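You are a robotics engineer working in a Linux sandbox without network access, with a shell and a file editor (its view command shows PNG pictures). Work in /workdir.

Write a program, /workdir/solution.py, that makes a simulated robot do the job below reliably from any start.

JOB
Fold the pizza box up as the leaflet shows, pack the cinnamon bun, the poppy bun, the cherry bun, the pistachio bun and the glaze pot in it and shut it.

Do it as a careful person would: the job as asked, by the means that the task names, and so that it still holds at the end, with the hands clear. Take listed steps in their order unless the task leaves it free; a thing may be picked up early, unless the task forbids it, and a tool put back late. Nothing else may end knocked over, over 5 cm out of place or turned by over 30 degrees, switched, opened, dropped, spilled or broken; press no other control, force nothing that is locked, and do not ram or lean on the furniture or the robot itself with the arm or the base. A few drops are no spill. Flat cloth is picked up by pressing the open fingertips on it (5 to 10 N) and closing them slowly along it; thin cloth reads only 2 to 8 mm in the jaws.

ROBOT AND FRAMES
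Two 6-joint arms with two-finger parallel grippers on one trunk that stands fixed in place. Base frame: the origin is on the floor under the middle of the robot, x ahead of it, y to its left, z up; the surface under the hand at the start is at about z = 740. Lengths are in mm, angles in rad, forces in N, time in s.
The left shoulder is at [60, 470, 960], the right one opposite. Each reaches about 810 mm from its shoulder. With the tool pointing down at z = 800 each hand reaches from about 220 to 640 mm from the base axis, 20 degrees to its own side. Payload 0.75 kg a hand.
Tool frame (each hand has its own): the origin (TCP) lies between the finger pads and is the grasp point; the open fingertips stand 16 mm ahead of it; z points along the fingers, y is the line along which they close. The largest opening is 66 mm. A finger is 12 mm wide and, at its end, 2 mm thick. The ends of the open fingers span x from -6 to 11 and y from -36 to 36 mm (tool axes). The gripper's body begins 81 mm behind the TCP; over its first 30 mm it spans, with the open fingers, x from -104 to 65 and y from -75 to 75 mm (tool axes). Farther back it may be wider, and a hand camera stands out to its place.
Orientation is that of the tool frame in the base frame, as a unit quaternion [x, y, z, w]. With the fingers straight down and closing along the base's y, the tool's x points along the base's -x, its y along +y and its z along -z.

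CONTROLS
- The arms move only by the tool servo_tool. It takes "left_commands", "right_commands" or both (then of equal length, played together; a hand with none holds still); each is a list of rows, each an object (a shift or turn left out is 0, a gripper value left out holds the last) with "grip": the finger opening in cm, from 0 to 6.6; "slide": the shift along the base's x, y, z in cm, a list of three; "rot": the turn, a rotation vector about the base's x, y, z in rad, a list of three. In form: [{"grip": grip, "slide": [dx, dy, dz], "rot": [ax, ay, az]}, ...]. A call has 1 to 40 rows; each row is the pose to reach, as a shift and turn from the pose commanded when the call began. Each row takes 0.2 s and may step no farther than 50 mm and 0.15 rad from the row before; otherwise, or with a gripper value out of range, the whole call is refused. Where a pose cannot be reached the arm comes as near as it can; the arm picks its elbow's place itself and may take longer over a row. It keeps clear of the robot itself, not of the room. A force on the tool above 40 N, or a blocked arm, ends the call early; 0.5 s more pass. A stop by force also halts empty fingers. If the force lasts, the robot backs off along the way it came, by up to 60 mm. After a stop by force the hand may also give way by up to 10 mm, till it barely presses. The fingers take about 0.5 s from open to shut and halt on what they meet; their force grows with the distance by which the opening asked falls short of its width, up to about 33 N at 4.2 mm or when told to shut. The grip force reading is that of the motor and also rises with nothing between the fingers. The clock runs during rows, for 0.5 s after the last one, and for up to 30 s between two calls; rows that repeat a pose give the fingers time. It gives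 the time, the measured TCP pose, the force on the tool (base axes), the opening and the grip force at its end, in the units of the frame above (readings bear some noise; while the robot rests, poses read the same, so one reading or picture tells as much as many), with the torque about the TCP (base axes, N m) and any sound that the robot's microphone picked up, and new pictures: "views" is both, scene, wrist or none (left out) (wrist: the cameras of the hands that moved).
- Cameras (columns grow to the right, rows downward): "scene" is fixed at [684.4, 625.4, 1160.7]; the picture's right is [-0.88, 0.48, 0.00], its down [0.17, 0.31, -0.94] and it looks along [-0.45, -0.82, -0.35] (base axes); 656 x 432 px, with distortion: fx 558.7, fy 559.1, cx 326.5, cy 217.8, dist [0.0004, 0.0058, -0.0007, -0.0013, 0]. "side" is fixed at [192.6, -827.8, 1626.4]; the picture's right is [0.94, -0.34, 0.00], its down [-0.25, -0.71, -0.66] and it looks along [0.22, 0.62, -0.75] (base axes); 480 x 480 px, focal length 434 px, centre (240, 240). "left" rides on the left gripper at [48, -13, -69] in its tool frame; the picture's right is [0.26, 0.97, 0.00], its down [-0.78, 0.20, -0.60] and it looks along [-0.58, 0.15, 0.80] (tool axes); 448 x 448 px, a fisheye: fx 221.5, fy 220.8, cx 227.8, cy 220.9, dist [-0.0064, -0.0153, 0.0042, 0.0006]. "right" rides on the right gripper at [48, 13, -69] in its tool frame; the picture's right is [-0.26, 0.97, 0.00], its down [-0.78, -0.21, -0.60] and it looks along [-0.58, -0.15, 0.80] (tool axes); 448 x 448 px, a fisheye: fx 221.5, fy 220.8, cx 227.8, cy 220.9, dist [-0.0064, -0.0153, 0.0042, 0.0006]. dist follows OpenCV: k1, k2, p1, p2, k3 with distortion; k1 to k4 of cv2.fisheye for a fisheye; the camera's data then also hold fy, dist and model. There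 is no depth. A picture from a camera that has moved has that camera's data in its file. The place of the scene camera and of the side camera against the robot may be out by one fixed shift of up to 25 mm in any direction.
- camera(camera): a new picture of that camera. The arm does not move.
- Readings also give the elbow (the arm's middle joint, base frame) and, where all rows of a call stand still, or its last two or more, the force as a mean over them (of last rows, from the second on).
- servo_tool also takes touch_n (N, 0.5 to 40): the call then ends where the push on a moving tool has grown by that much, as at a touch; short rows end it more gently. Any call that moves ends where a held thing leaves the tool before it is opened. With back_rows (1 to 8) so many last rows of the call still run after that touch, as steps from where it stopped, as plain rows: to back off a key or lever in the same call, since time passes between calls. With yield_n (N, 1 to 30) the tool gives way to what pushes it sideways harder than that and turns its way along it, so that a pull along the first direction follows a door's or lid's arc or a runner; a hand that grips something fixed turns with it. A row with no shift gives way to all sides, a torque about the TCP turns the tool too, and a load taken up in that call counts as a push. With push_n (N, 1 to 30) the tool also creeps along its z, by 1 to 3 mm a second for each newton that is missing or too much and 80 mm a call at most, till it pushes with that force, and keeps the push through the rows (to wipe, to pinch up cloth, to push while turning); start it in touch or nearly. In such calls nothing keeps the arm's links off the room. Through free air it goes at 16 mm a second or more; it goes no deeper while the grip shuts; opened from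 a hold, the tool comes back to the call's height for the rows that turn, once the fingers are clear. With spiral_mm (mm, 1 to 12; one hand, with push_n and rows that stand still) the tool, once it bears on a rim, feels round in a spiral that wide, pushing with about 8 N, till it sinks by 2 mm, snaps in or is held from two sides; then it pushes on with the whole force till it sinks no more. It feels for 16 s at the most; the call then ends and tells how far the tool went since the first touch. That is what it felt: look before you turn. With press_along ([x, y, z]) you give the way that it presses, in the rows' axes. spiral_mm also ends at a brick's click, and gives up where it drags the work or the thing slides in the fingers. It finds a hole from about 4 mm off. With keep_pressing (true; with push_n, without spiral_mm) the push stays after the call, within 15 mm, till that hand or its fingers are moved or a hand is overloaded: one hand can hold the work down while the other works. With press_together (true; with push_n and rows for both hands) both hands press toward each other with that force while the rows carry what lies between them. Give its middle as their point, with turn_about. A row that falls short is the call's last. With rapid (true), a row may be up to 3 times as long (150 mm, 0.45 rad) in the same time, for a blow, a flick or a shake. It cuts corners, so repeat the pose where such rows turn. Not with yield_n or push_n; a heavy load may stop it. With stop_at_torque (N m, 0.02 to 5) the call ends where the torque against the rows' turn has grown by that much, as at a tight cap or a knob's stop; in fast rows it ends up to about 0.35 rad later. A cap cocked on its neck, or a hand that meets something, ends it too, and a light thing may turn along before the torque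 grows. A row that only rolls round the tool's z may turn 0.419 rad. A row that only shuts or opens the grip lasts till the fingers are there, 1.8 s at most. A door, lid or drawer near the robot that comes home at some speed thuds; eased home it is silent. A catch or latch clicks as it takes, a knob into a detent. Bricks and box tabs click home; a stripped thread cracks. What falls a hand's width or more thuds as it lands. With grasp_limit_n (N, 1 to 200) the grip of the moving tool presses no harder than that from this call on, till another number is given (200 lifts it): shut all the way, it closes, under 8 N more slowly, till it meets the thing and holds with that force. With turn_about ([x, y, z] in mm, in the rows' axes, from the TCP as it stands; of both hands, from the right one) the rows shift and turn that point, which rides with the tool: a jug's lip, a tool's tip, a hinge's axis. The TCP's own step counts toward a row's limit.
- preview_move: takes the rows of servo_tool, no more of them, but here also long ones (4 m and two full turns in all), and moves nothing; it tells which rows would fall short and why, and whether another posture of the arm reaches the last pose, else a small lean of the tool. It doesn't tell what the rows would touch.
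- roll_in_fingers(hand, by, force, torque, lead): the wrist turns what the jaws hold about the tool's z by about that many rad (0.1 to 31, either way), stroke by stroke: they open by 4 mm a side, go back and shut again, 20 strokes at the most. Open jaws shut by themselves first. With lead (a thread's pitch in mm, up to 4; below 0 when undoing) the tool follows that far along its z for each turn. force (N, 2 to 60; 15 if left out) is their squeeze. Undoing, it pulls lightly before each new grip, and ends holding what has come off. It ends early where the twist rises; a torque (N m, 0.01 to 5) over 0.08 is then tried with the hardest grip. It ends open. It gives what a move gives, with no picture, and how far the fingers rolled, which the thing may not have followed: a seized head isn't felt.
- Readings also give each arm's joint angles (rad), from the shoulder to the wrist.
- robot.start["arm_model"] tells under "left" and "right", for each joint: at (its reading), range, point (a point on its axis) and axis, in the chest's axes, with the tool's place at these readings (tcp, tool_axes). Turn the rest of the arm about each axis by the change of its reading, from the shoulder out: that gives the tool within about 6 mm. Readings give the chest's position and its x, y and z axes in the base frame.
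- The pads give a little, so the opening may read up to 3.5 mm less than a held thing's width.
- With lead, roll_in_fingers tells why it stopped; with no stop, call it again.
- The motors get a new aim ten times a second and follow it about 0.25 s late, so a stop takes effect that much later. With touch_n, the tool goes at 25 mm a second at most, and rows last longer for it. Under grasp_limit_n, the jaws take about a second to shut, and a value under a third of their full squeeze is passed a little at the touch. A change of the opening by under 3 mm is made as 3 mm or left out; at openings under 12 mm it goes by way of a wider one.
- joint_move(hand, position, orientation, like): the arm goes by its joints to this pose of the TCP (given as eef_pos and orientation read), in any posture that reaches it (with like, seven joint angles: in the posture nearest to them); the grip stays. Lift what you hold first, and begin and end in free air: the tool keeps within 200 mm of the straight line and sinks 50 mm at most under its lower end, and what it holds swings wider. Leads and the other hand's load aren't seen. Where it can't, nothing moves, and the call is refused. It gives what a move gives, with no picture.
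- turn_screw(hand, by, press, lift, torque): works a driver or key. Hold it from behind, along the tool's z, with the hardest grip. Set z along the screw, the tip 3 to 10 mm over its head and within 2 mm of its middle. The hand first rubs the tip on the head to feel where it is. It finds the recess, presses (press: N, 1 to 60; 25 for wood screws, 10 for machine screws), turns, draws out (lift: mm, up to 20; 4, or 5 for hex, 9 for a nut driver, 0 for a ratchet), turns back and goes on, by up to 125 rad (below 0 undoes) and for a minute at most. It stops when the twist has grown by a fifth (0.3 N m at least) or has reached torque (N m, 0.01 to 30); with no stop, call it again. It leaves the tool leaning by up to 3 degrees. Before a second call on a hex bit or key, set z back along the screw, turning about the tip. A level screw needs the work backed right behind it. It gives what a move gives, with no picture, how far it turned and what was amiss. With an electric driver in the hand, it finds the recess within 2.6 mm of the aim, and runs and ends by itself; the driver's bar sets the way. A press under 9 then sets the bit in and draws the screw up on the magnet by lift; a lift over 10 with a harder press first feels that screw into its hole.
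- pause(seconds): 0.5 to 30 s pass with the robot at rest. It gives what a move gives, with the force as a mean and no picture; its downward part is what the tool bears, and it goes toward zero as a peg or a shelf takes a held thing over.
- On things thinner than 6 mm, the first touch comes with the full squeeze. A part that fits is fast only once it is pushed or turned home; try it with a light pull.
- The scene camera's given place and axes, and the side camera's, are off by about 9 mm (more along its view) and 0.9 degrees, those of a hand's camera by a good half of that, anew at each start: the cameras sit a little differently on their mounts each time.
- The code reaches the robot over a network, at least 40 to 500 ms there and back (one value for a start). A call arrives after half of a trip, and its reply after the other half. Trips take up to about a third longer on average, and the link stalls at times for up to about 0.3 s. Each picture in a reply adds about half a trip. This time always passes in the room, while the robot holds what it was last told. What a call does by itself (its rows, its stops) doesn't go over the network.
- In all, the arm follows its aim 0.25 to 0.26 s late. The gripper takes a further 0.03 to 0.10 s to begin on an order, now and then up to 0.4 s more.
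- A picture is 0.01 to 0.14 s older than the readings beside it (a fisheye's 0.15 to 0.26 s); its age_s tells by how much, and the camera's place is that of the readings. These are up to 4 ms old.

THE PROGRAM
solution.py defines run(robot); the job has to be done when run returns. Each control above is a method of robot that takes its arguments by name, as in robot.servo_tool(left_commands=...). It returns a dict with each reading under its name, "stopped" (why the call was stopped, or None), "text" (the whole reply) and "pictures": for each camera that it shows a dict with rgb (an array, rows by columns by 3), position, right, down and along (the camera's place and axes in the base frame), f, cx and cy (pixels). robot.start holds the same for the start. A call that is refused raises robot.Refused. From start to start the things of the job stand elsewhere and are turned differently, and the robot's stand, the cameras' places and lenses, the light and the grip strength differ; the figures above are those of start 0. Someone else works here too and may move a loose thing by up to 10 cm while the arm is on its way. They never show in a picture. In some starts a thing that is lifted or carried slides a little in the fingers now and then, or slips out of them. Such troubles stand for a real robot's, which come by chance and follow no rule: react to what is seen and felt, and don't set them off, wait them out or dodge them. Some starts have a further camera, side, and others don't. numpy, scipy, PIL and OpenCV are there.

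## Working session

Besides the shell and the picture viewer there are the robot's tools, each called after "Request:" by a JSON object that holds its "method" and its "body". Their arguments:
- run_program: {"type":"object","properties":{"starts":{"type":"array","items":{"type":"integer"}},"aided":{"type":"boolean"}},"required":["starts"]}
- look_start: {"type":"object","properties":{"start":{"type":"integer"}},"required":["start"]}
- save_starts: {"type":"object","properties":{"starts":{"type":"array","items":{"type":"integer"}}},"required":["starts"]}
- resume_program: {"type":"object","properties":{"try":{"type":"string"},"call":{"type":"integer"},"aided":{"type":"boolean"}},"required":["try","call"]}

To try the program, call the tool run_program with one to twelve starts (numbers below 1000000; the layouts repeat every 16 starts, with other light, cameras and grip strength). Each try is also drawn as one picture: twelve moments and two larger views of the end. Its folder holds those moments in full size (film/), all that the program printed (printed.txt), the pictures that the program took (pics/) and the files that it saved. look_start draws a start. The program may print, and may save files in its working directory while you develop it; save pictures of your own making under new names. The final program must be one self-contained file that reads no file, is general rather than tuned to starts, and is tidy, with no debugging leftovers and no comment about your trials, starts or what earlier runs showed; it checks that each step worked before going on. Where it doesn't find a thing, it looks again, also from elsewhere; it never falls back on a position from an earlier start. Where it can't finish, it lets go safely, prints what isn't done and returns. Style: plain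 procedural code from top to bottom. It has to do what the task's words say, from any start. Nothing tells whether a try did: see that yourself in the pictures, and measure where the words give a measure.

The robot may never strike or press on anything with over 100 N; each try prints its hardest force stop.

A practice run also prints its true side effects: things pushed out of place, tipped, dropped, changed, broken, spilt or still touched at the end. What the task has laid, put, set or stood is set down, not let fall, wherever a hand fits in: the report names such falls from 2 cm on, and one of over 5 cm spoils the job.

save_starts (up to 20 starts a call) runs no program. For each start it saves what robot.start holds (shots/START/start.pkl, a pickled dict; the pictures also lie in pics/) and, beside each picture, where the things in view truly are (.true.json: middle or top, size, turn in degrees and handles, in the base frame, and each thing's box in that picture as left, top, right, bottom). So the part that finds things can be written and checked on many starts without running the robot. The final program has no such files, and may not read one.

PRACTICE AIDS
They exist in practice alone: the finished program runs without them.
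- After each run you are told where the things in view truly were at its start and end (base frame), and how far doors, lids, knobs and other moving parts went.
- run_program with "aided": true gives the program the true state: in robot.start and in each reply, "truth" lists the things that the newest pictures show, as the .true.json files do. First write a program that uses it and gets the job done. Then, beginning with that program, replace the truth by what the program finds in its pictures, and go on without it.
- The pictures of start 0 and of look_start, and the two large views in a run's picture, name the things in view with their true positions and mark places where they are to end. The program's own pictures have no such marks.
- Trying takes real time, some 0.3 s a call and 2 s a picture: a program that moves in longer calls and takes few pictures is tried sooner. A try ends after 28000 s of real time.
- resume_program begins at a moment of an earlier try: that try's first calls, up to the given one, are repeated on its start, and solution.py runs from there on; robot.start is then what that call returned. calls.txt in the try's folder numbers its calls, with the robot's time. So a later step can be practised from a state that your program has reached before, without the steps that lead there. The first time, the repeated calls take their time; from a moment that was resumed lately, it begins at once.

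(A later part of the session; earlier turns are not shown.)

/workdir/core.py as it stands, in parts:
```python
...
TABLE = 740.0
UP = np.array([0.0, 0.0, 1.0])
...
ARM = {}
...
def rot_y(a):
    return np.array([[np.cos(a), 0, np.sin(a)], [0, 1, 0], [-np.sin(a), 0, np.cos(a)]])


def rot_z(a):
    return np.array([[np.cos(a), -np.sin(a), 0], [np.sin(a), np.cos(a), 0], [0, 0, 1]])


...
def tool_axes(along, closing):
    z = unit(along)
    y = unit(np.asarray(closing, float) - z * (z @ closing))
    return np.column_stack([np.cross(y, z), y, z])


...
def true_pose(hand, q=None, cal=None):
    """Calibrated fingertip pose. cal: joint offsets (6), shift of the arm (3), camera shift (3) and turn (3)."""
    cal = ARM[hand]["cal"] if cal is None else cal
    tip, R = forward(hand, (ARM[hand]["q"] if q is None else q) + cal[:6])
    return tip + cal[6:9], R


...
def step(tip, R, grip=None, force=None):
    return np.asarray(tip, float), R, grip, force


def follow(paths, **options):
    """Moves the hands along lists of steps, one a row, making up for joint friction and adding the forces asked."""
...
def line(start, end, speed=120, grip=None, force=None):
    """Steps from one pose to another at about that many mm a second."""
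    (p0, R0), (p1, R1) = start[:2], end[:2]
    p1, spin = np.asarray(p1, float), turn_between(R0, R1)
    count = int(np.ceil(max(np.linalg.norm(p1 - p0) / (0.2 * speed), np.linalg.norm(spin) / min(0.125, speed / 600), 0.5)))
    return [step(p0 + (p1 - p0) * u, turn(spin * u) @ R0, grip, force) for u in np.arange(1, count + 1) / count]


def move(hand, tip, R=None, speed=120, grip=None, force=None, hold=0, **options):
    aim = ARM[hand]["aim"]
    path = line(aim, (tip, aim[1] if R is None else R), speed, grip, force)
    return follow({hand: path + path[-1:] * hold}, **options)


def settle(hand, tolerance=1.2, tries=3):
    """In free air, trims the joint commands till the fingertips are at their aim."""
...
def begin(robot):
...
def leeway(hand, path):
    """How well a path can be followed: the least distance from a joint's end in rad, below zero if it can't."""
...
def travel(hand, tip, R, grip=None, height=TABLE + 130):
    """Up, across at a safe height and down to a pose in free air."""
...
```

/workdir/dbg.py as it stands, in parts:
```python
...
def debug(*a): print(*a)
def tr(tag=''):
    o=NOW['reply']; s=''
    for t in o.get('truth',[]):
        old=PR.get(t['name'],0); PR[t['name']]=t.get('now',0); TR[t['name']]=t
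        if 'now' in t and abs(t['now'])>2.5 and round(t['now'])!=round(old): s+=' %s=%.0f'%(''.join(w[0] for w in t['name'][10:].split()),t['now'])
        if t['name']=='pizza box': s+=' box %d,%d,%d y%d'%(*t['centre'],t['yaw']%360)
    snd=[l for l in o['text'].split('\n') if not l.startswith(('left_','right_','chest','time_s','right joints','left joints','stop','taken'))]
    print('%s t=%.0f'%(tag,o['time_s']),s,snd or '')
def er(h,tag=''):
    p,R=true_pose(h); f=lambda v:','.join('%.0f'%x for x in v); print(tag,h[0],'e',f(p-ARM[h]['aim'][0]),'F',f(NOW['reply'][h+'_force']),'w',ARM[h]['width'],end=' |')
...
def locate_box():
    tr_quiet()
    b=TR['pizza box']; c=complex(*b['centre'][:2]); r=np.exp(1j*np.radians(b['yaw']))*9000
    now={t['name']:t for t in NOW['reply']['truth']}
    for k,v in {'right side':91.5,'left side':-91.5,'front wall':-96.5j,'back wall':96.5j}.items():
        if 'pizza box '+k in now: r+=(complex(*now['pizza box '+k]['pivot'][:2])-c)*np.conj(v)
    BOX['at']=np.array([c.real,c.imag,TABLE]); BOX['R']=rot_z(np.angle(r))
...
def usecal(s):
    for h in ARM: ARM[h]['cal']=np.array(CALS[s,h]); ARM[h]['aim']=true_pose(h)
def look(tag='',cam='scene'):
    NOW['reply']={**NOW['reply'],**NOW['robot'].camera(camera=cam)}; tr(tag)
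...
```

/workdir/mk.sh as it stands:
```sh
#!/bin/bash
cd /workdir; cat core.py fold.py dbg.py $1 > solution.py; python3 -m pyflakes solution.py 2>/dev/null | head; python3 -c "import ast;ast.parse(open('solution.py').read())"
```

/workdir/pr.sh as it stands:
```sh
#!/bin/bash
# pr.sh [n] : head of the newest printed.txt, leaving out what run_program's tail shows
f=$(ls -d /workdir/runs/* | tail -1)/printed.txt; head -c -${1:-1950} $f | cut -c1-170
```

View /workdir/tmp/a.png

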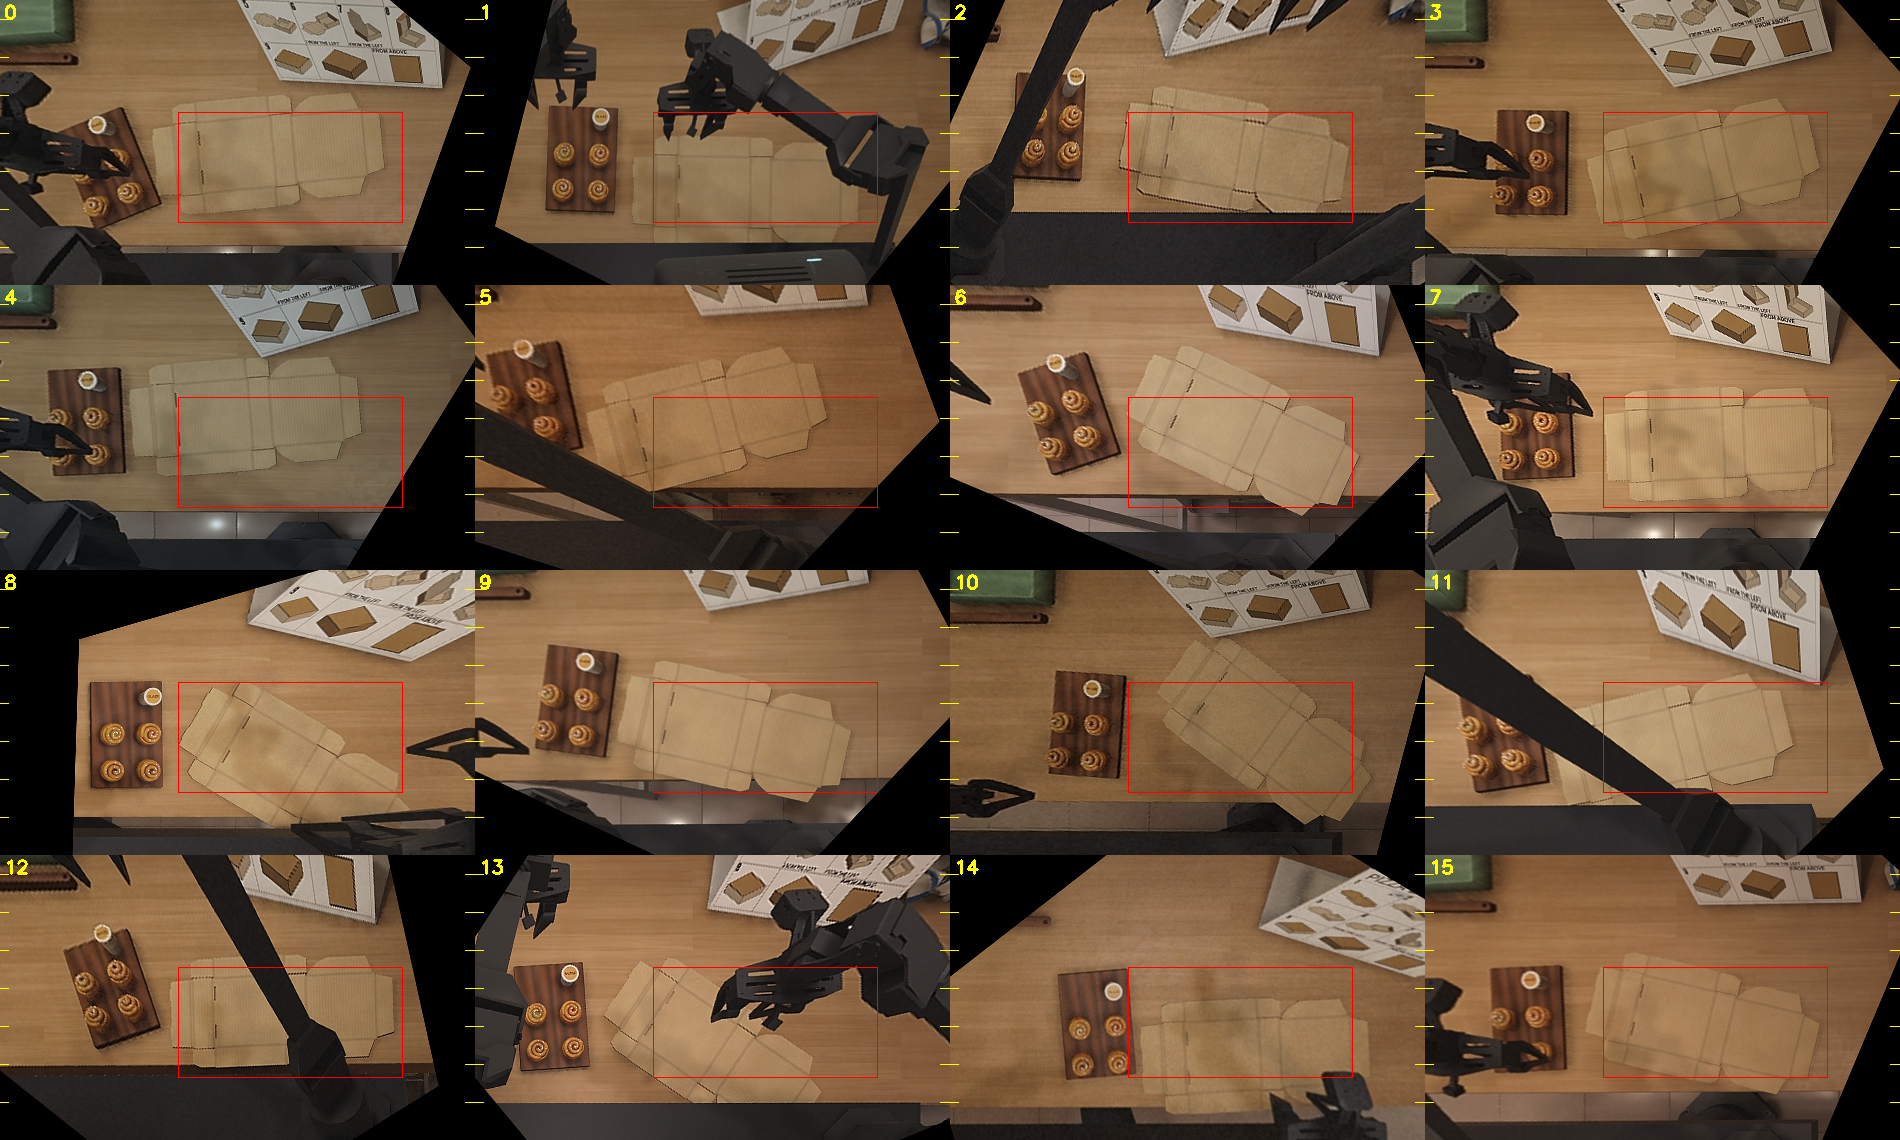

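```bash
cd /workdir && cat > fold.py <<'E'


BOX = {"at": np.zeros(3), "R": np.eye(3)}
CARD = 3.0
OPEN = 66.0
LEVEL = -0.045
# Flaps that are raised off the table: the middle of the crease, the way the flap points, its width, and the places
# along the crease where a hand may take it.
FLAPS = {"right side": ((91.5, 0), (1, 0), 53.0, (0, -45, 45)), "left side": ((-91.5, 0), (-1, 0), 53.0, (0, -45, 45)),
         "right wing": ((87, 258), (1, 0), 44.5, (0, -25, 25)), "left wing": ((-87, 258), (-1, 0), 44.5, (0, -25, 25)),
         "flap": ((0, 333.4), (0, 1), 44.3, (0, -35, 35)), "inner wall": ((0, -153), (0, -1), 53.0, (0,))}


def on_box(x, y, z=0.0):
    return BOX["at"] + BOX["R"] @ [x, y, z]


def box_way(x, y, z=0.0):
    return BOX["R"] @ [x, y, z]


def kept_angle(folded):
    """What a crease keeps of the angle to which it was folded."""
    return max(0.0, 0.59 * (folded - np.radians(13)))


def finger_at(point, R, offset, grip=None, force=None):
    """The step that puts the jaws' lowest corner, offset mm along their closing line, at a point."""
    return step(point - R @ [3.5 - 5 * np.tanh(12 * R[2, 0]), offset, 0], R, grip, force)


def flap_step(hold, tilt, u, z, offset, grip=None, press=0.0):
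    """The hand tilts inward over a flap's crease. The point of the jaws that lies offset mm inward of their middle
    is u mm outside the crease and z mm over the table."""
    name, flip, lean, along = hold
    (x, y), (dx, dy) = FLAPS[name][:2]
    out = box_way(dx, dy)
    R = tool_axes(np.sin(tilt) * out - np.cos(tilt) * UP, flip * out) @ rot_y(lean)
    return finger_at(on_box(x + along * dy, y + along * dx, z) + u * out, R, -flip * offset, grip, -press * UP)


def flap_hold(name):
    """The best way for the right hand to take a flap, and its leeway."""
    poses = [(LEVEL, -10, 70, 33), (LEVEL, -8, 3, 33), (0.3, -8, 3, 30), (0.58, -8, 3, 30), (0.84, -8, 3, 28)]
    if name != "inner wall":
        poses += [(0.95, -20, 15, 0), (0.6, -12, 20, 0), (0.2, -5, 25, 0), (-0.25, 6, 25, 0), (-0.25, 6, 65, 0)]
    rated = []
    for lean in (0, -0.17, 0.17, -0.35, 0.35):
        for along in FLAPS[name][3]:
            for flip in (1, -1):
                hold = (name, flip, lean, along)
                room = leeway("right", [flap_step(hold, *pose) for pose in poses])
                rated.append((min(room, 0.12) - 0.15 * abs(lean) - abs(along) / 2000, room, hold))
    return max(rated)[:0:-1]


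def bite(hold, inset, angle, top):
    """One finger stands on the card inside the crease, the other grips the flap's edge and lifts it as the hand tilts;
    then it lets the flap spring back. Tells whether the edge stayed on the finger."""
    arm, size = ARM["right"], FLAPS[hold[0]][2]
    reach = size * np.cos(angle)
    least = size * np.cos(angle + 0.15) - 6
    follow({"right": [flap_step(hold, LEVEL, -inset, CARD, (inset + reach - 1) / 2, least, 16)] * 5}, grasp_limit_n=10)
    er("right", "closed")
    width = arm["width"]
    if width < least + 2:
        return False
    inside = np.clip(width - reach, 1, inset)
    tilts = np.linspace(LEVEL, top, int(top / 0.08) + 1)[1:]
    rise = np.minimum(np.sin(angle) + (3 + inside * np.sin(tilts)) / size, 0.8)
    widths = size * np.sqrt(1 - rise ** 2) + inside * np.cos(tilts)
    widths += np.linspace(width - widths[0], -3 * top, len(tilts))
    least = widths[-1] - 12
    follow({"right": [flap_step(hold, t, -inset, CARD, w / 2, least, 16) for t, w in zip(tilts, widths)]})
    er("right", "top %.1f" % widths[-1]); tr()
    held = arm["width"] > least + 2
    follow({"right": [flap_step(hold, t, -inset, CARD, OPEN / 2, OPEN, 12) for t in [top] * 2 + list(tilts[-2::-1][::2]) + [LEVEL]]})
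    return held


def lift_edge(hold, bites):
    arm, size = ARM["right"], FLAPS[hold[0]][2]
    inset = OPEN - 5.0 - size
    travel("right", *flap_step(hold, LEVEL, -inset, 20, OPEN / 2)[:2], OPEN)
    settle("right")
    follow({"right": line(arm["aim"], flap_step(hold, LEVEL, -inset, CARD, OPEN / 2), 50) + [flap_step(hold, LEVEL, -inset, CARD, OPEN / 2, press=14)] * 2})
    for angle, top in bites:
        bite(hold, inset, np.radians(angle), np.radians(top))
    return inset


def raise_flap(name, iron=False):
    arm, size = ARM["right"], FLAPS[name][2]
    hold, room = flap_hold(name)
    debug(hold, round(room, 2))
    wide = size > 50
    inset = lift_edge(hold, ((0, 20), (6, 48), (27, 48))[:3 if wide else 2])
    angle = np.radians(38 if wide else 34)
    middle, rise = -inset + (size * np.cos(angle) + 4) / 2, size * (1 - np.sin(angle))
    follow({"right": [flap_step(hold, 0, middle, CARD + 1, 0, 0, 8)] * 4
            + [flap_step(hold, 0, middle * np.sqrt(1 - u), CARD + 1 + rise * u, 0, 0, 6) for u in np.linspace(0, 1, 10)[1:]]}, grasp_limit_n=25)
    er("right", "risen"); tr()
    radius = true_pose("right")[0][2] - TABLE - 1.5

    def pinched(t, grip=None, press=3):
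        return flap_step(hold, t, -radius * np.sin(t), 1.5 + radius * np.cos(t), 0, grip, press)
    top = np.radians(48 if wide else 55)
    follow({"right": [pinched(0)] + [pinched(t) for t in np.arange(0, top, 0.1)] + [pinched(top)] * 2}, grasp_limit_n=200)
    er("right", "over"); tr()
    rest = kept_angle(top + np.pi / 2) - np.pi / 2
    follow({"right": [pinched(t) for t in np.arange(top, rest, -0.12)] + [pinched(rest)] + [pinched(rest, 30, 0)] * 3})
    move("right", arm["aim"][0] + 45 * UP)
    tr("up")
    if iron:
        locate_box()
        inset, lean = size - 10, np.radians(32)
        edge = np.array([inset + size * np.cos(rest + np.pi / 2) + 1.5, size * np.sin(rest + np.pi / 2) - 1.5])
        depth = edge @ [-np.sin(lean), np.cos(lean)]
        start = flap_step(hold, lean, -inset, CARD, OPEN / 2, OPEN)
        follow({"right": line(arm["aim"], (start[0] - (depth + 15) * start[1][:, 2], start[1]), 100, OPEN)})
        follow({"right": line(arm["aim"], start, 60) + [flap_step(hold, lean, -inset, CARD, OPEN / 2, press=12)] * 2})
        first = edge @ [np.cos(lean), np.sin(lean)]
        path = []
        for w in np.arange(OPEN, 9, -3.5):
            u = np.clip((first - w) / 25, 0, 1)
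            path.append(flap_step(hold, lean + (np.radians(50) - lean) * u, -inset, CARD, w / 2, w - 2, 14 + 8 * u))
        follow({"right": path})
        er("right", "ironing"); tr()
        follow({"right": [flap_step(hold, np.radians(50 - 25 * w / OPEN), -inset, CARD, w / 2, w, 8) for w in np.arange(12, OPEN + 1, 9)]})
        move("right", arm["aim"][0] + 65 * UP)
        tr("ironed")


def ear_step(corner, flip, swing, width, z=CARD, press=0.0):
    """One finger stands on the floor inside a corner; the other is swung round it, from outside the side wall inward."""
    sx, sy = corner
    way = box_way(sx * np.cos(swing), sy * np.sin(swing))
    R = tool_axes(np.sin(0.06) * way - np.cos(0.06) * UP, flip * way)
    return finger_at(on_box(68 * sx, 66 * sy, z), R, -flip * width / 2, width, -press * UP)


EAR_SWEEP = [(np.radians(a), np.interp(a, (27, 50, 70, 90, 115, 135), (66, 64, 54, 41, 22, 5))) for a in range(27, 136, 6)]


def ear_hold(corner):
    return max((leeway("right", [ear_step(corner, flip, *EAR_SWEEP[0], 75)] + [ear_step(corner, flip, *s) for s in EAR_SWEEP[::3]]), flip)
               for flip in (1, -1))[::-1]


def fold_ear(corner):
    arm = ARM["right"]
    flip, room = ear_hold(corner)
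    travel("right", *ear_step(corner, flip, *EAR_SWEEP[0], 75)[:2], OPEN, TABLE + 90)
    follow({"right": line(arm["aim"], ear_step(corner, flip, *EAR_SWEEP[0]), 70) + [ear_step(corner, flip, *EAR_SWEEP[0], press=16)] * 2})
    follow({"right": [ear_step(corner, flip, *s, press=18) for s in EAR_SWEEP]})
    er("right", "ear %.2f" % room); tr()
    back = [(np.radians(a), w) for a, w in ((128, 16), (121, 26), (114, 36), (107, 46), (100, 54), (93, 62))]
    follow({"right": [ear_step(corner, flip, *s, press=10) for s in back]})
    move("right", arm["aim"][0] + 75 * UP)


def slide_box(side, at, yaw):
    """Takes a raised side wall between the fingers and slides the box over the table to a new place."""
    arm, tilt = ARM["right"], np.radians(-15)
    old, old_yaw = BOX["at"].copy(), np.arctan2(BOX["R"][1, 0], BOX["R"][0, 0])
    swing = (yaw - old_yaw + np.pi) % (2 * np.pi) - np.pi
    count = int(max(np.linalg.norm(at - old) / 14, abs(swing) / 0.05)) + 1

    def plan(hold):
        path = []
        for u in np.arange(count + 1) / count:
            BOX["at"], BOX["R"] = old + (at - old) * u, rot_z(old_yaw + swing * u)
            path.append(flap_step(hold, tilt, 6, 24, 0, 0))
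        return path
    holds = [(side, flip, lean, along) for lean in (0, -0.3, 0.3) for along in (0, -45, 45) for flip in (1, -1)]
    path = max((plan(hold) for hold in holds), key=lambda p: min(leeway("right", p[::3] + p[-1:]), 0.1))
    tip, R = path[0][:2]
    travel("right", tip - 50 * R[:, 2], R, 40, TABLE + 90)
    move("right", tip, speed=70)
    follow({"right": [path[0]] * 4 + path + path[-1:]}, grasp_limit_n=200)
    move("right", path[-1][0], grip=30, hold=2)
    move("right", path[-1][0] + 50 * UP)
E
cat > tmp/r.py <<'E'
def run(robot):
    begin(robot); tr(); usecal(0); locate_box()
    raise_flap('right side'); look(); locate_box()
    slide_box('right side',np.array([400,-215,TABLE]),np.radians(165)); look(); locate_box()
    raise_flap('left side'); look()
    for c in ((-1,-1),(1,-1),(1,1),(-1,1)):
        locate_box(); fold_ear(c); look()
    locate_box()
    hold,room=flap_hold('inner wall'); debug(hold,room)
    lift_edge(hold,((0,30),(6,48),(22,48)))
    move('right',ARM['right']['aim'][0]+90*UP); look(); look('','side')
E
./mk.sh tmp/r.py
```

```text
(no output)
```

Request:
{"method": "run_program", "body": {"starts": [0], "aided": true}}

```text
start 0: the program ran to its end; ended at 187 s after 96 calls; force stops 1, the hardest at 42 N; side effects: none; picture: runs/018_start0/film.png
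truly, at the start (base frame, mm): pizza box middle [431.0, -176.0, 741.0], turned -175.0 degrees; cinnamon bun middle [328.0, 72.0, 762.0]; pizza box inside top [431.0, -178.0, 743.0], turned -175.0 degrees; poppy bun middle [294.0, 155.0, 762.0]; cherry bun middle [412.0, 106.0, 762.0]; pistachio bun middle [377.0, 189.0, 762.0]; glaze pot middle [495.0, 140.0, 764.0], turned -68.0 degrees; pizza box right front ear middle [302.0, -65.0, 741.0], turned to -0.0 degrees (shut 90.0, open 0.0); pizza box right side middle [313.0, -187.0, 741.0], turned to 0.0 degrees (shut 90.0, open 0.0); pizza box front wall middle [419.0, -54.0, 741.0], turned to -0.0 degrees (shut 90.0, open 0.0); pizza box wall top middle [416.0, -24.0, 741.0], turned to -0.0 degrees (shut 90.0, open 0.0); pizza box inner wall middle [414.0, 5.0, 741.0], turned to 0.0 degrees (shut 90.0, open 0.0); dark serving board middle [394.0, 148.0, 745.0], turned -68.0 degrees; pizza box right back ear middle [325.0, -309.0, 741.0], turned to 0.0 degrees (shut 90.0, open 0.0); pizza box back wall middle [442.0, -299.0, 741.0], turned to -0.0 degrees (shut 90.0, open 0.0); pizza box left front ear middle [537.0, -43.0, 741.0], turned to -0.0 degrees (shut 90.0, open 0.0)
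truly, at the end (base frame, mm): pizza box middle [444.0, -195.0, 742.0], turned -176.0 degrees; cinnamon bun middle [328.0, 72.0, 762.0]; pizza box inside top [444.0, -197.0, 743.0], turned -176.0 degrees; poppy bun middle [294.0, 156.0, 762.0]; cherry bun middle [412.0, 106.0, 762.0]; pistachio bun middle [377.0, 189.0, 762.0]; glaze pot middle [495.0, 140.0, 764.0], turned -68.0 degrees; pizza box inner wall middle [433.0, -15.0, 752.0], turned to 20.7 degrees (shut 90.0, open 0.0); pizza box wall top middle [434.0, -42.0, 742.0], turned to 3.1 degrees (shut 90.0, open 0.0); pizza box front wall middle [436.0, -72.0, 742.0], turned to -0.9 degrees (shut 90.0, open 0.0); pizza box left front ear middle [513.0, -84.0, 776.0], turned to 62.9 degrees (shut 90.0, open 0.0); pizza box right front ear middle [320.0, -80.0, 750.0], turned to -0.2 degrees (shut 90.0, open 0.0); dark serving board middle [394.0, 148.0, 745.0], turned -68.0 degrees; pizza box left side middle [544.0, -189.0, 767.0], turned to 70.3 degrees (shut 90.0, open 0.0); pizza box right side middle [327.0, -203.0, 750.0], turned to 17.5 degrees (shut 90.0, open 0.0); pizza box left back ear middle [525.0, -294.0, 776.0], turned to 69.4 degrees (shut 90.0, open 0.0)
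truly, parts that move: pizza box right front ear turns from 90 (shut) to 0 (open) degrees: -0 at the start, -1 to -0 on the way, -0.2 at the end; pizza box right side turns from 90 (shut) to 0 (open) degrees: 0 at the start, 0 to 62.8 on the way, 17.5 at the end; pizza box front wall turns from 90 (shut) to 0 (open) degrees: -0 at the start, -1.7 to 0.6 on the way, -0.9 at the end; pizza box wall top turns from 90 (shut) to 0 (open) degrees: -0 at the start, -0 to 18.9 on the way, 3.1 at the end; pizza box inner wall turns from 90 (shut) to 0 (open) degrees: 0 at the start, -1.6 to 50.2 on the way, 20.7 at the end; pizza box right back ear turns from 90 (shut) to 0 (open) degrees: 0 at the start, -0.9 to 0.1 on the way, -0.5 at the end; pizza box back wall turns from 90 (shut) to 0 (open) degrees: -0 at the start, -0.1 to 2.3 on the way, 0 at the end; pizza box left front ear turns from 90 (shut) to 0 (open) degrees: -0 at the start, -0 to 125.2 on the way, 62.9 at the end
 t=0  box 431,-176,741 y185 
('right side', -1, 0, 45) 0.06
closed r e -2,-2,-1 F -10,-7,19 w 59.8 |top 58.1 r e -1,-1,0 F -15,-11,22 w 58.3 | t=12  box 430,-176,741 y185 rs=26 
closed r e -1,-1,-1 F -10,-7,19 w 58.2 |top 52.6 r e -1,-0,1 F -17,-10,26 w 52.5 | t=19  box 432,-175,741 y185 rs=63 
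SHORT ['stopped in row 1 (right hand): the force on the tool passed its limit at 42 N (the readings are from after the stop); the commanded pose is now the me']
closed r e 0,0,2 F 6,6,1 w 37.9 |risen r e 3,1,3 F -6,-6,2 w 0.0 | t=26  box 447,-179,741 y183 rs=19 
over r e 5,2,2 F -11,-6,3 w 0.0 | t=29  box 447,-179,741 y183 
up t=34  box 447,-179,741 y183 
 t=34  box 447,-179,741 y183 
 t=47  box 447,-179,741 y183 
('left side', -1, 0, -45) -0.05
closed r e 1,-1,-0 F 18,9,8 w 58.3 |top 56.7 r e -3,-1,-2 F 5,2,9 w 45.1 | t=61  box 443,-179,741 y182 ls=6 
closed r e -1,0,-0 F 2,-0,10 w 50.4 |top 50.3 r e -0,-1,0 F -2,-2,22 w 49.4 | t=67  box 439,-179,741 y182 ls=56 
closed r e -2,1,-0 F 5,2,10 w 46.4 |top 43.3 r e -0,1,2 F 1,-1,20 w 43.0 | t=75  box 440,-180,741 y181 ls=75 
risen r e -4,-3,-13 F 17,9,-4 w 1.9 | t=82  box 444,-185,745 y182 ls=85 rs=20 
over r e -2,-1,-3 F 1,-0,5 w 1.9 | t=85  box 440,-186,742 y182 ls=134 
SHORT ['right hand out of reach, approached as far as the arm can: row 13 (row 13: joint 2 at its end (1 is at the shoulder); short by 4.0 mm and 0.017 rad)']
up t=90  box 447,-186,742 y182 ls=71 
 t=90  box 447,-186,742 y182 
ear -0.03 r e -4,5,-1 F 7,8,23 w 5.2 | t=103  box 447,-184,741 y182 lfe=125 ls=72 
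 t=106  box 450,-189,741 y182 lfe=64 ls=70 
ear 0.43 r e 0,-0,-0 F 3,3,7 w 4.8 | t=119  box 449,-188,741 y181 rs=18 
 t=122  box 449,-189,741 y182 
ear 0.44 r e 0,-3,-1 F 8,2,8 w 5.0 | t=134  box 445,-187,741 y183 rs=17 
 t=137  box 444,-184,741 y183 
ear 0.30 r e -2,-0,-1 F -9,-6,23 w 4.2 | t=149  box 446,-187,741 y182 lbe=134 ls=71 lfe=63 
 t=152  box 447,-184,741 y182 lbe=70 ls=70 
('inner wall', 1, -0.17, 0) -0.015061059427583012
closed r e -2,2,-1 F -0,2,7 w 61.2 |top 57.9 r e -4,2,-1 F 8,11,7 w 53.9 | t=166  box 447,-187,742 y183 iw=15 wt=19 
closed r e -0,-1,-1 F 2,3,10 w 55.4 |top 51.2 r e -1,-3,-4 F -1,-0,18 w 40.0 | t=173  box 446,-190,742 y183 wt=3 iw=6 lbe=69 
closed r e -3,1,-1 F -6,-5,6 w 50.5 |top 45.7 r e -2,3,3 F -0,3,20 w 47.4 | t=181  box 445,-193,742 y184 iw=50 wt=10 rs=18 
 t=186  box 444,-195,742 y184 iw=21 wt=3 
 t=186  box 444,-195,742 y184
```

```bash
cd /workdir && ./pr.sh; tail -5 runs/018_start0/calls.txt | cut -c1-200
```

```text
 t=0  box 431,-176,741 y185 
('right side', -1, 0, 45) 0.06
closed r e -2,-2,-1 F -10,-7,19 w 59.8 |top 58.1 r e -1,-1,0 F -15,-11,22 w 58.3 | t=12  box 430,-176,741 y185 rs=26 
closed r e -1,-1,-1 F -10,-7,19 w 58.2 |top 52.6 r e -1,-0,1 F -17,-10,26 w 52.5 | t=19  box 432,-175,741 y185 rs=63 
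SHORT ['stopped in row 1 (right hand): the force on the tool passed its limit at 42 N (the readings are from after the stop); the commanded pose is now the me']
closed r 
92 181.2 s servo_tool
93 184.4 s servo_tool
94 186.2 s servo_tool
95 186.5 s camera
96 186.8 s camera
```

```bash
cd /workdir && ls && wc -l *.py
```

```text
cal1.py
cal1_lib.py
cal2.py
cam.py
core.py
dbg.py
fit0.py
fold.py
kin.py
lib0.py
mk.sh
mont.py
pics
pm.py
pr.sh
runs
shots
solution.py
start0
tmp
   32 cal1.py
   18 cal1_lib.py
   38 cal2.py
   33 cam.py
  269 core.py
   37 dbg.py
   75 fit0.py
  182 fold.py
   45 kin.py
   49 lib0.py
   11 mont.py
    6 pm.py
  499 solution.py
 1294 total
```

```bash
cd /workdir && cat core.py
```

```text
import numpy as np
import cv2
from scipy.ndimage import map_coordinates, gaussian_filter1d
from scipy.optimize import least_squares
from scipy.spatial.transform import Rotation

TABLE = 740.0
UP = np.array([0.0, 0.0, 1.0])
TIP = 16.0
JOINT_LO = np.array([-3.054, -1.815, 0.035, -3.054, -1.832, -3.054])
JOINT_HI = np.array([3.054, 1.221, 3.106, 3.054, 2.199, 3.054])
JOINT_STIFFNESS = np.array([150.0, 260.0, 430.0, 62.0, 100.0, 14.0])
ARM = {}
NOW = {}


class Stuck(Exception):
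    """The job can't be carried on."""


def unit(v):
    v = np.asarray(v, float)
    return v / np.linalg.norm(v)


def rot_x(a):
    return np.array([[1, 0, 0], [0, np.cos(a), -np.sin(a)], [0, np.sin(a), np.cos(a)]])


def rot_y(a):
    return np.array([[np.cos(a), 0, np.sin(a)], [0, 1, 0], [-np.sin(a), 0, np.cos(a)]])


def rot_z(a):
    return np.array([[np.cos(a), -np.sin(a), 0], [np.sin(a), np.cos(a), 0], [0, 0, 1]])


def turn(rotvec):
    return Rotation.from_rotvec(rotvec).as_matrix()


def turn_between(R0, R1):
    return Rotation.from_matrix(R1 @ R0.T).as_rotvec()


def tool_axes(along, closing):
    z = unit(along)
    y = unit(np.asarray(closing, float) - z * (z @ closing))
    return np.column_stack([np.cross(y, z), y, z])


def forward(hand, q, jacobian=False):
    """Fingertip pose of an ideal arm at the joint angles q."""
    s = -1 if hand == "left" else 1
    shoulder = np.array([60.0, -470.0 * s, 960.0])
    R1 = rot_z(s * q[0])
    R2 = R1 @ rot_y(q[1])
    elbow = shoulder + R2 @ [59.7, 0, 300]
    R3 = R2 @ rot_y(q[2])
    wrist = elbow + 300 * R3[:, 2]
    R4 = R3 @ rot_z(s * q[3])
    R = R4 @ rot_y(q[4]) @ rot_z(s * q[5])
    tip = wrist + (199.7 + TIP) * R[:, 2]
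    if not jacobian:
        return tip, R
    axes = np.array([s * UP, R1[:, 1], R1[:, 1], s * R3[:, 2], R4[:, 1], s * R[:, 2]])
    return np.cross(axes, tip - np.array([shoulder, shoulder, elbow, wrist, wrist, wrist])).T


def inverse(hand, tip, R):
    """Joint angles of an ideal arm for a fingertip pose, or None beyond its reach."""
    s = -1 if hand == "left" else 1
    w = tip - (199.7 + TIP) * R[:, 2] - [60.0, -470.0 * s, 960.0]
    upper, fore, kink = np.hypot(59.7, 300), 300.0, np.arctan2(59.7, 300)
    c = (w @ w - upper ** 2 - fore ** 2) / (2 * upper * fore)
    if abs(c) > 1:
        return None
    bend, heading = np.arccos(c), np.arctan2(w[1], w[0])
    q2 = np.arctan2(np.hypot(w[0], w[1]), w[2]) - np.arctan2(fore * np.sin(bend), upper + fore * c) - kink
    M = (rot_z(heading) @ rot_y(q2 + bend + kink)).T @ R
    return np.array([s * heading, q2, bend + kink, s * np.arctan2(M[1, 2], M[0, 2]),
                     np.arccos(np.clip(M[2, 2], -1, 1)), s * np.arctan2(M[2, 1], -M[2, 0])])


def true_pose(hand, q=None, cal=None):
    """Calibrated fingertip pose. cal: joint offsets (6), shift of the arm (3), camera shift (3) and turn (3)."""
    cal = ARM[hand]["cal"] if cal is None else cal
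    tip, R = forward(hand, (ARM[hand]["q"] if q is None else q) + cal[:6])
    return tip + cal[6:9], R


def joints_for(hand, tip, R):
    cal = ARM[hand]["cal"]
    q = inverse(hand, np.asarray(tip, float) - cal[6:9], R)
    return None if q is None else q - cal[:6]


def reachable(hand, tip, R, margin=0.05):
    q = joints_for(hand, tip, R)
    return q is not None and q[4] > 0.2 and bool(((q > JOINT_LO + margin) & (q < JOINT_HI - margin)).all())


def joint_lag(q, side):
    """Reading minus command that friction leaves; side is +1 for a joint that was rising, -1 for a falling one."""
    radius = 306 * np.sin(q[1] + 0.196) + 300 * np.sin(q[1] + q[2])
    rising = np.array([-3.0, 2.5, -2.0, -4.0, -4.5, -5.0])
    falling = np.array([2.5, np.clip(10 + 0.07 * radius, 25, 43), 13.0, 3.5, 6.0, 4.0])
    return (rising * (1 + side) + falling * (1 - side)) / 2000


def take(reply):
    NOW["reply"] = reply
    for hand, arm in ARM.items():
        arm["q"] = np.array(reply[hand + "_joint angles"], float)[[0, 1, 3, 4, 5, 6]]
        arm["width"] = reply[hand + "_grip_width"]
    return reply


def send(commands, **options):
    """Plays equally long lists of (joint command, opening) for one or both hands."""
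    poses = {}
    for hand, steps in commands.items():
        poses[hand] = [forward(hand, q) + (grip,) for q, grip in steps]
        poses[hand] = [(tip - TIP * R[:, 2], R, grip) for tip, R, grip in poses[hand]]
    rows = {hand: [] for hand in poses}
    count = len(next(iter(poses.values())))
    for i in range(count):
        before = {hand: poses[hand][i - 1] if i else ARM[hand]["sent"] for hand in poses}
        parts = 1 + int(max(max(np.linalg.norm(poses[hand][i][0] - before[hand][0]) / 48,
                                np.linalg.norm(turn_between(before[hand][1], poses[hand][i][1])) / 0.145) for hand in poses))
        for hand in poses:
            (p0, R0), (p1, R1, grip) = before[hand][:2], poses[hand][i]
            rows[hand] += [(p0 + (p1 - p0) * u, turn(turn_between(R0, R1) * u) @ R0, grip) for u in np.arange(1, parts + 1) / parts]
    count = len(next(iter(rows.values())))
    for first in range(0, count, 40):
        call = dict(options)
        if first + 40 < count:
            call.pop("views", None)
        for hand in rows:
            p0, R0 = ARM[hand]["sent"]
            call[hand + "_commands"] = [{"slide": ((p - p0) / 10).tolist(), "rot": turn_between(R0, R).tolist(), "grip": grip / 10}
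                                        for p, R, grip in rows[hand][first:first + 40]]
            ARM[hand]["sent"] = rows[hand][first:first + 40][-1][:2]
        reply = take(NOW["robot"].servo_tool(**call))
        if reply["stopped"] or "out of reach" in reply["text"]:
            debug("SHORT", [l[:150] for l in reply["text"].split("\n") if "out of reach" in l or "stopped" in l])
            for hand in rows:
                if reply["stopped"] or hand + " hand out of reach" in reply["text"]:
                    arm = ARM[hand]
                    arm["sent"] = np.array(reply[hand + "_eef_pos"], float), Rotation.from_quat(reply[hand + "_orientation"]).as_matrix()
                    arm["aim"], arm["trim"] = true_pose(hand), np.zeros(6)
            return False
    return True


def step(tip, R, grip=None, force=None):
    return np.asarray(tip, float), R, grip, force


def follow(paths, **options):
    """Moves the hands along lists of steps, one a row, making up for joint friction and adding the forces asked."""
    count = max(len(path) for path in paths.values())
    commands = {}
    for hand, path in paths.items():
        arm = ARM[hand]
        before = joints_for(hand, *arm["aim"])
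        before = arm["q"] if before is None else before
        commands[hand] = []
        for tip, R, grip, force in path + path[-1:] * (count - len(path)):
            q = joints_for(hand, tip, R)
            if q is None:
                raise Stuck("a place is out of the %s hand's reach" % hand)
            arm["side"] = np.clip(arm["side"] + (q - before) / 0.0015, -1, 1)
            arm["trim"] = arm["trim"] * np.exp(-np.abs(q - before) / 0.03)
            arm["grip"] = arm["grip"] if grip is None else grip
            command = q - joint_lag(q, arm["side"]) + arm["trim"]
            if force is not None:
                command = command + forward(hand, q, True).T @ force / 1000 / JOINT_STIFFNESS
            commands[hand].append((command, arm["grip"]))
            before = q
        arm["aim"] = path[-1][:2]
    return send(commands, **options)


def line(start, end, speed=120, grip=None, force=None):
    """Steps from one pose to another at about that many mm a second."""
    (p0, R0), (p1, R1) = start[:2], end[:2]
    p1, spin = np.asarray(p1, float), turn_between(R0, R1)
    count = int(np.ceil(max(np.linalg.norm(p1 - p0) / (0.2 * speed), np.linalg.norm(spin) / min(0.125, speed / 600), 0.5)))
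    return [step(p0 + (p1 - p0) * u, turn(spin * u) @ R0, grip, force) for u in np.arange(1, count + 1) / count]


def move(hand, tip, R=None, speed=120, grip=None, force=None, hold=0, **options):
    aim = ARM[hand]["aim"]
    path = line(aim, (tip, aim[1] if R is None else R), speed, grip, force)
    return follow({hand: path + path[-1:] * hold}, **options)


def settle(hand, tolerance=1.2, tries=3):
    """In free air, trims the joint commands till the fingertips are at their aim."""
    arm = ARM[hand]
    for _ in range(tries):
        if np.linalg.norm(true_pose(hand)[0] - arm["aim"][0]) < tolerance:
            break
        miss = joints_for(hand, *arm["aim"]) - arm["q"]
        off = np.abs(miss) > 0.0012
        onward = off & (miss * arm["side"] > 0)
        arm["trim"] = np.where(onward, arm["trim"] + np.clip(miss, -0.02, 0.02), np.where(off, 0, arm["trim"]))
        arm["side"] = np.where(off, np.sign(miss), arm["side"])
        follow({hand: [step(*arm["aim"])] * 2})
    return np.linalg.norm(true_pose(hand)[0] - arm["aim"][0])


def jump(hand, tip, R):
    """Goes by the joints to a pose in free air; the commanded pose is known exactly afterwards."""
    arm = ARM[hand]
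    q = joints_for(hand, tip, R)
    arm["side"], arm["trim"] = np.sign(q - arm["q"]), np.zeros(6)
    command = q - joint_lag(q, arm["side"])
    p, Rc = forward(hand, command)
    p = p - TIP * Rc[:, 2]
    take(NOW["robot"].joint_move(hand=hand, position=p.tolist(), orientation=Rotation.from_matrix(Rc).as_quat().tolist(),
                                 like=np.insert(command, 2, 0).tolist()))
    arm["sent"], arm["aim"] = (p, Rc), (np.asarray(tip, float), R)


def begin(robot):
    NOW["robot"] = robot
    for hand in ("left", "right"):
        ARM[hand] = {"cal": np.zeros(15), "side": np.zeros(6), "trim": np.zeros(6), "grip": 66.0}
    take(robot.start)
    for hand, arm in ARM.items():
        arm["aim"] = true_pose(hand)
        arm["sent"] = (arm["aim"][0] - TIP * arm["aim"][1][:, 2], arm["aim"][1])


HAND_POINTS = np.array([[x, y, z] for x in (-20, 20) for y in (-77, 77) for z in (-89, -118)]
                       + [[64, y, z] for y in (-30, 30) for z in (-84, -110)]
                       + [[-106, y, z] for y in (-25, 25) for z in (-110, -153)]
                       + [[x, y, -215] for x in (-45, 45) for y in (-45, 45)], float)


def leeway(hand, path):
    """How well a path can be followed: the least distance from a joint's end in rad, below zero if it can't."""
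    least, before = 1.0, None
    for tip, R in (s[:2] for s in path):
        q = joints_for(hand, tip, R)
        if q is None or (before is not None and np.abs(q - before).max() > 2.0):
            return -1.0
        points = tip + HAND_POINTS @ R.T
        bench = np.maximum(points[:, 0] - 180, points[:, 2] - 845).min()
        least = min(least, (q - JOINT_LO).min() - 0.06, (JOINT_HI - q).min() - 0.06, q[4] - 0.25, bench / 100)
        before = q
    return least


def travel(hand, tip, R, grip=None, height=TABLE + 130):
    """Up, across at a safe height and down to a pose in free air."""
    here, there = ARM[hand]["aim"], np.asarray(tip, float)
    over = np.r_[there[:2], max(height, there[2])]
    up = np.r_[here[0][:2], max(height, here[0][2])]
    if up[2] > here[0][2] + 1:
        move(hand, up, speed=150)
    across = line((up, here[1]), (over, R), 220, grip)
    if np.linalg.norm(turn_between(here[1], R)) < 1.0 and leeway(hand, across) > -0.04:
        follow({hand: across + line((over, R), (there, R), 150, grip)})
    else:
        jump(hand, over, R)
        move(hand, there, R, 150, grip)
```

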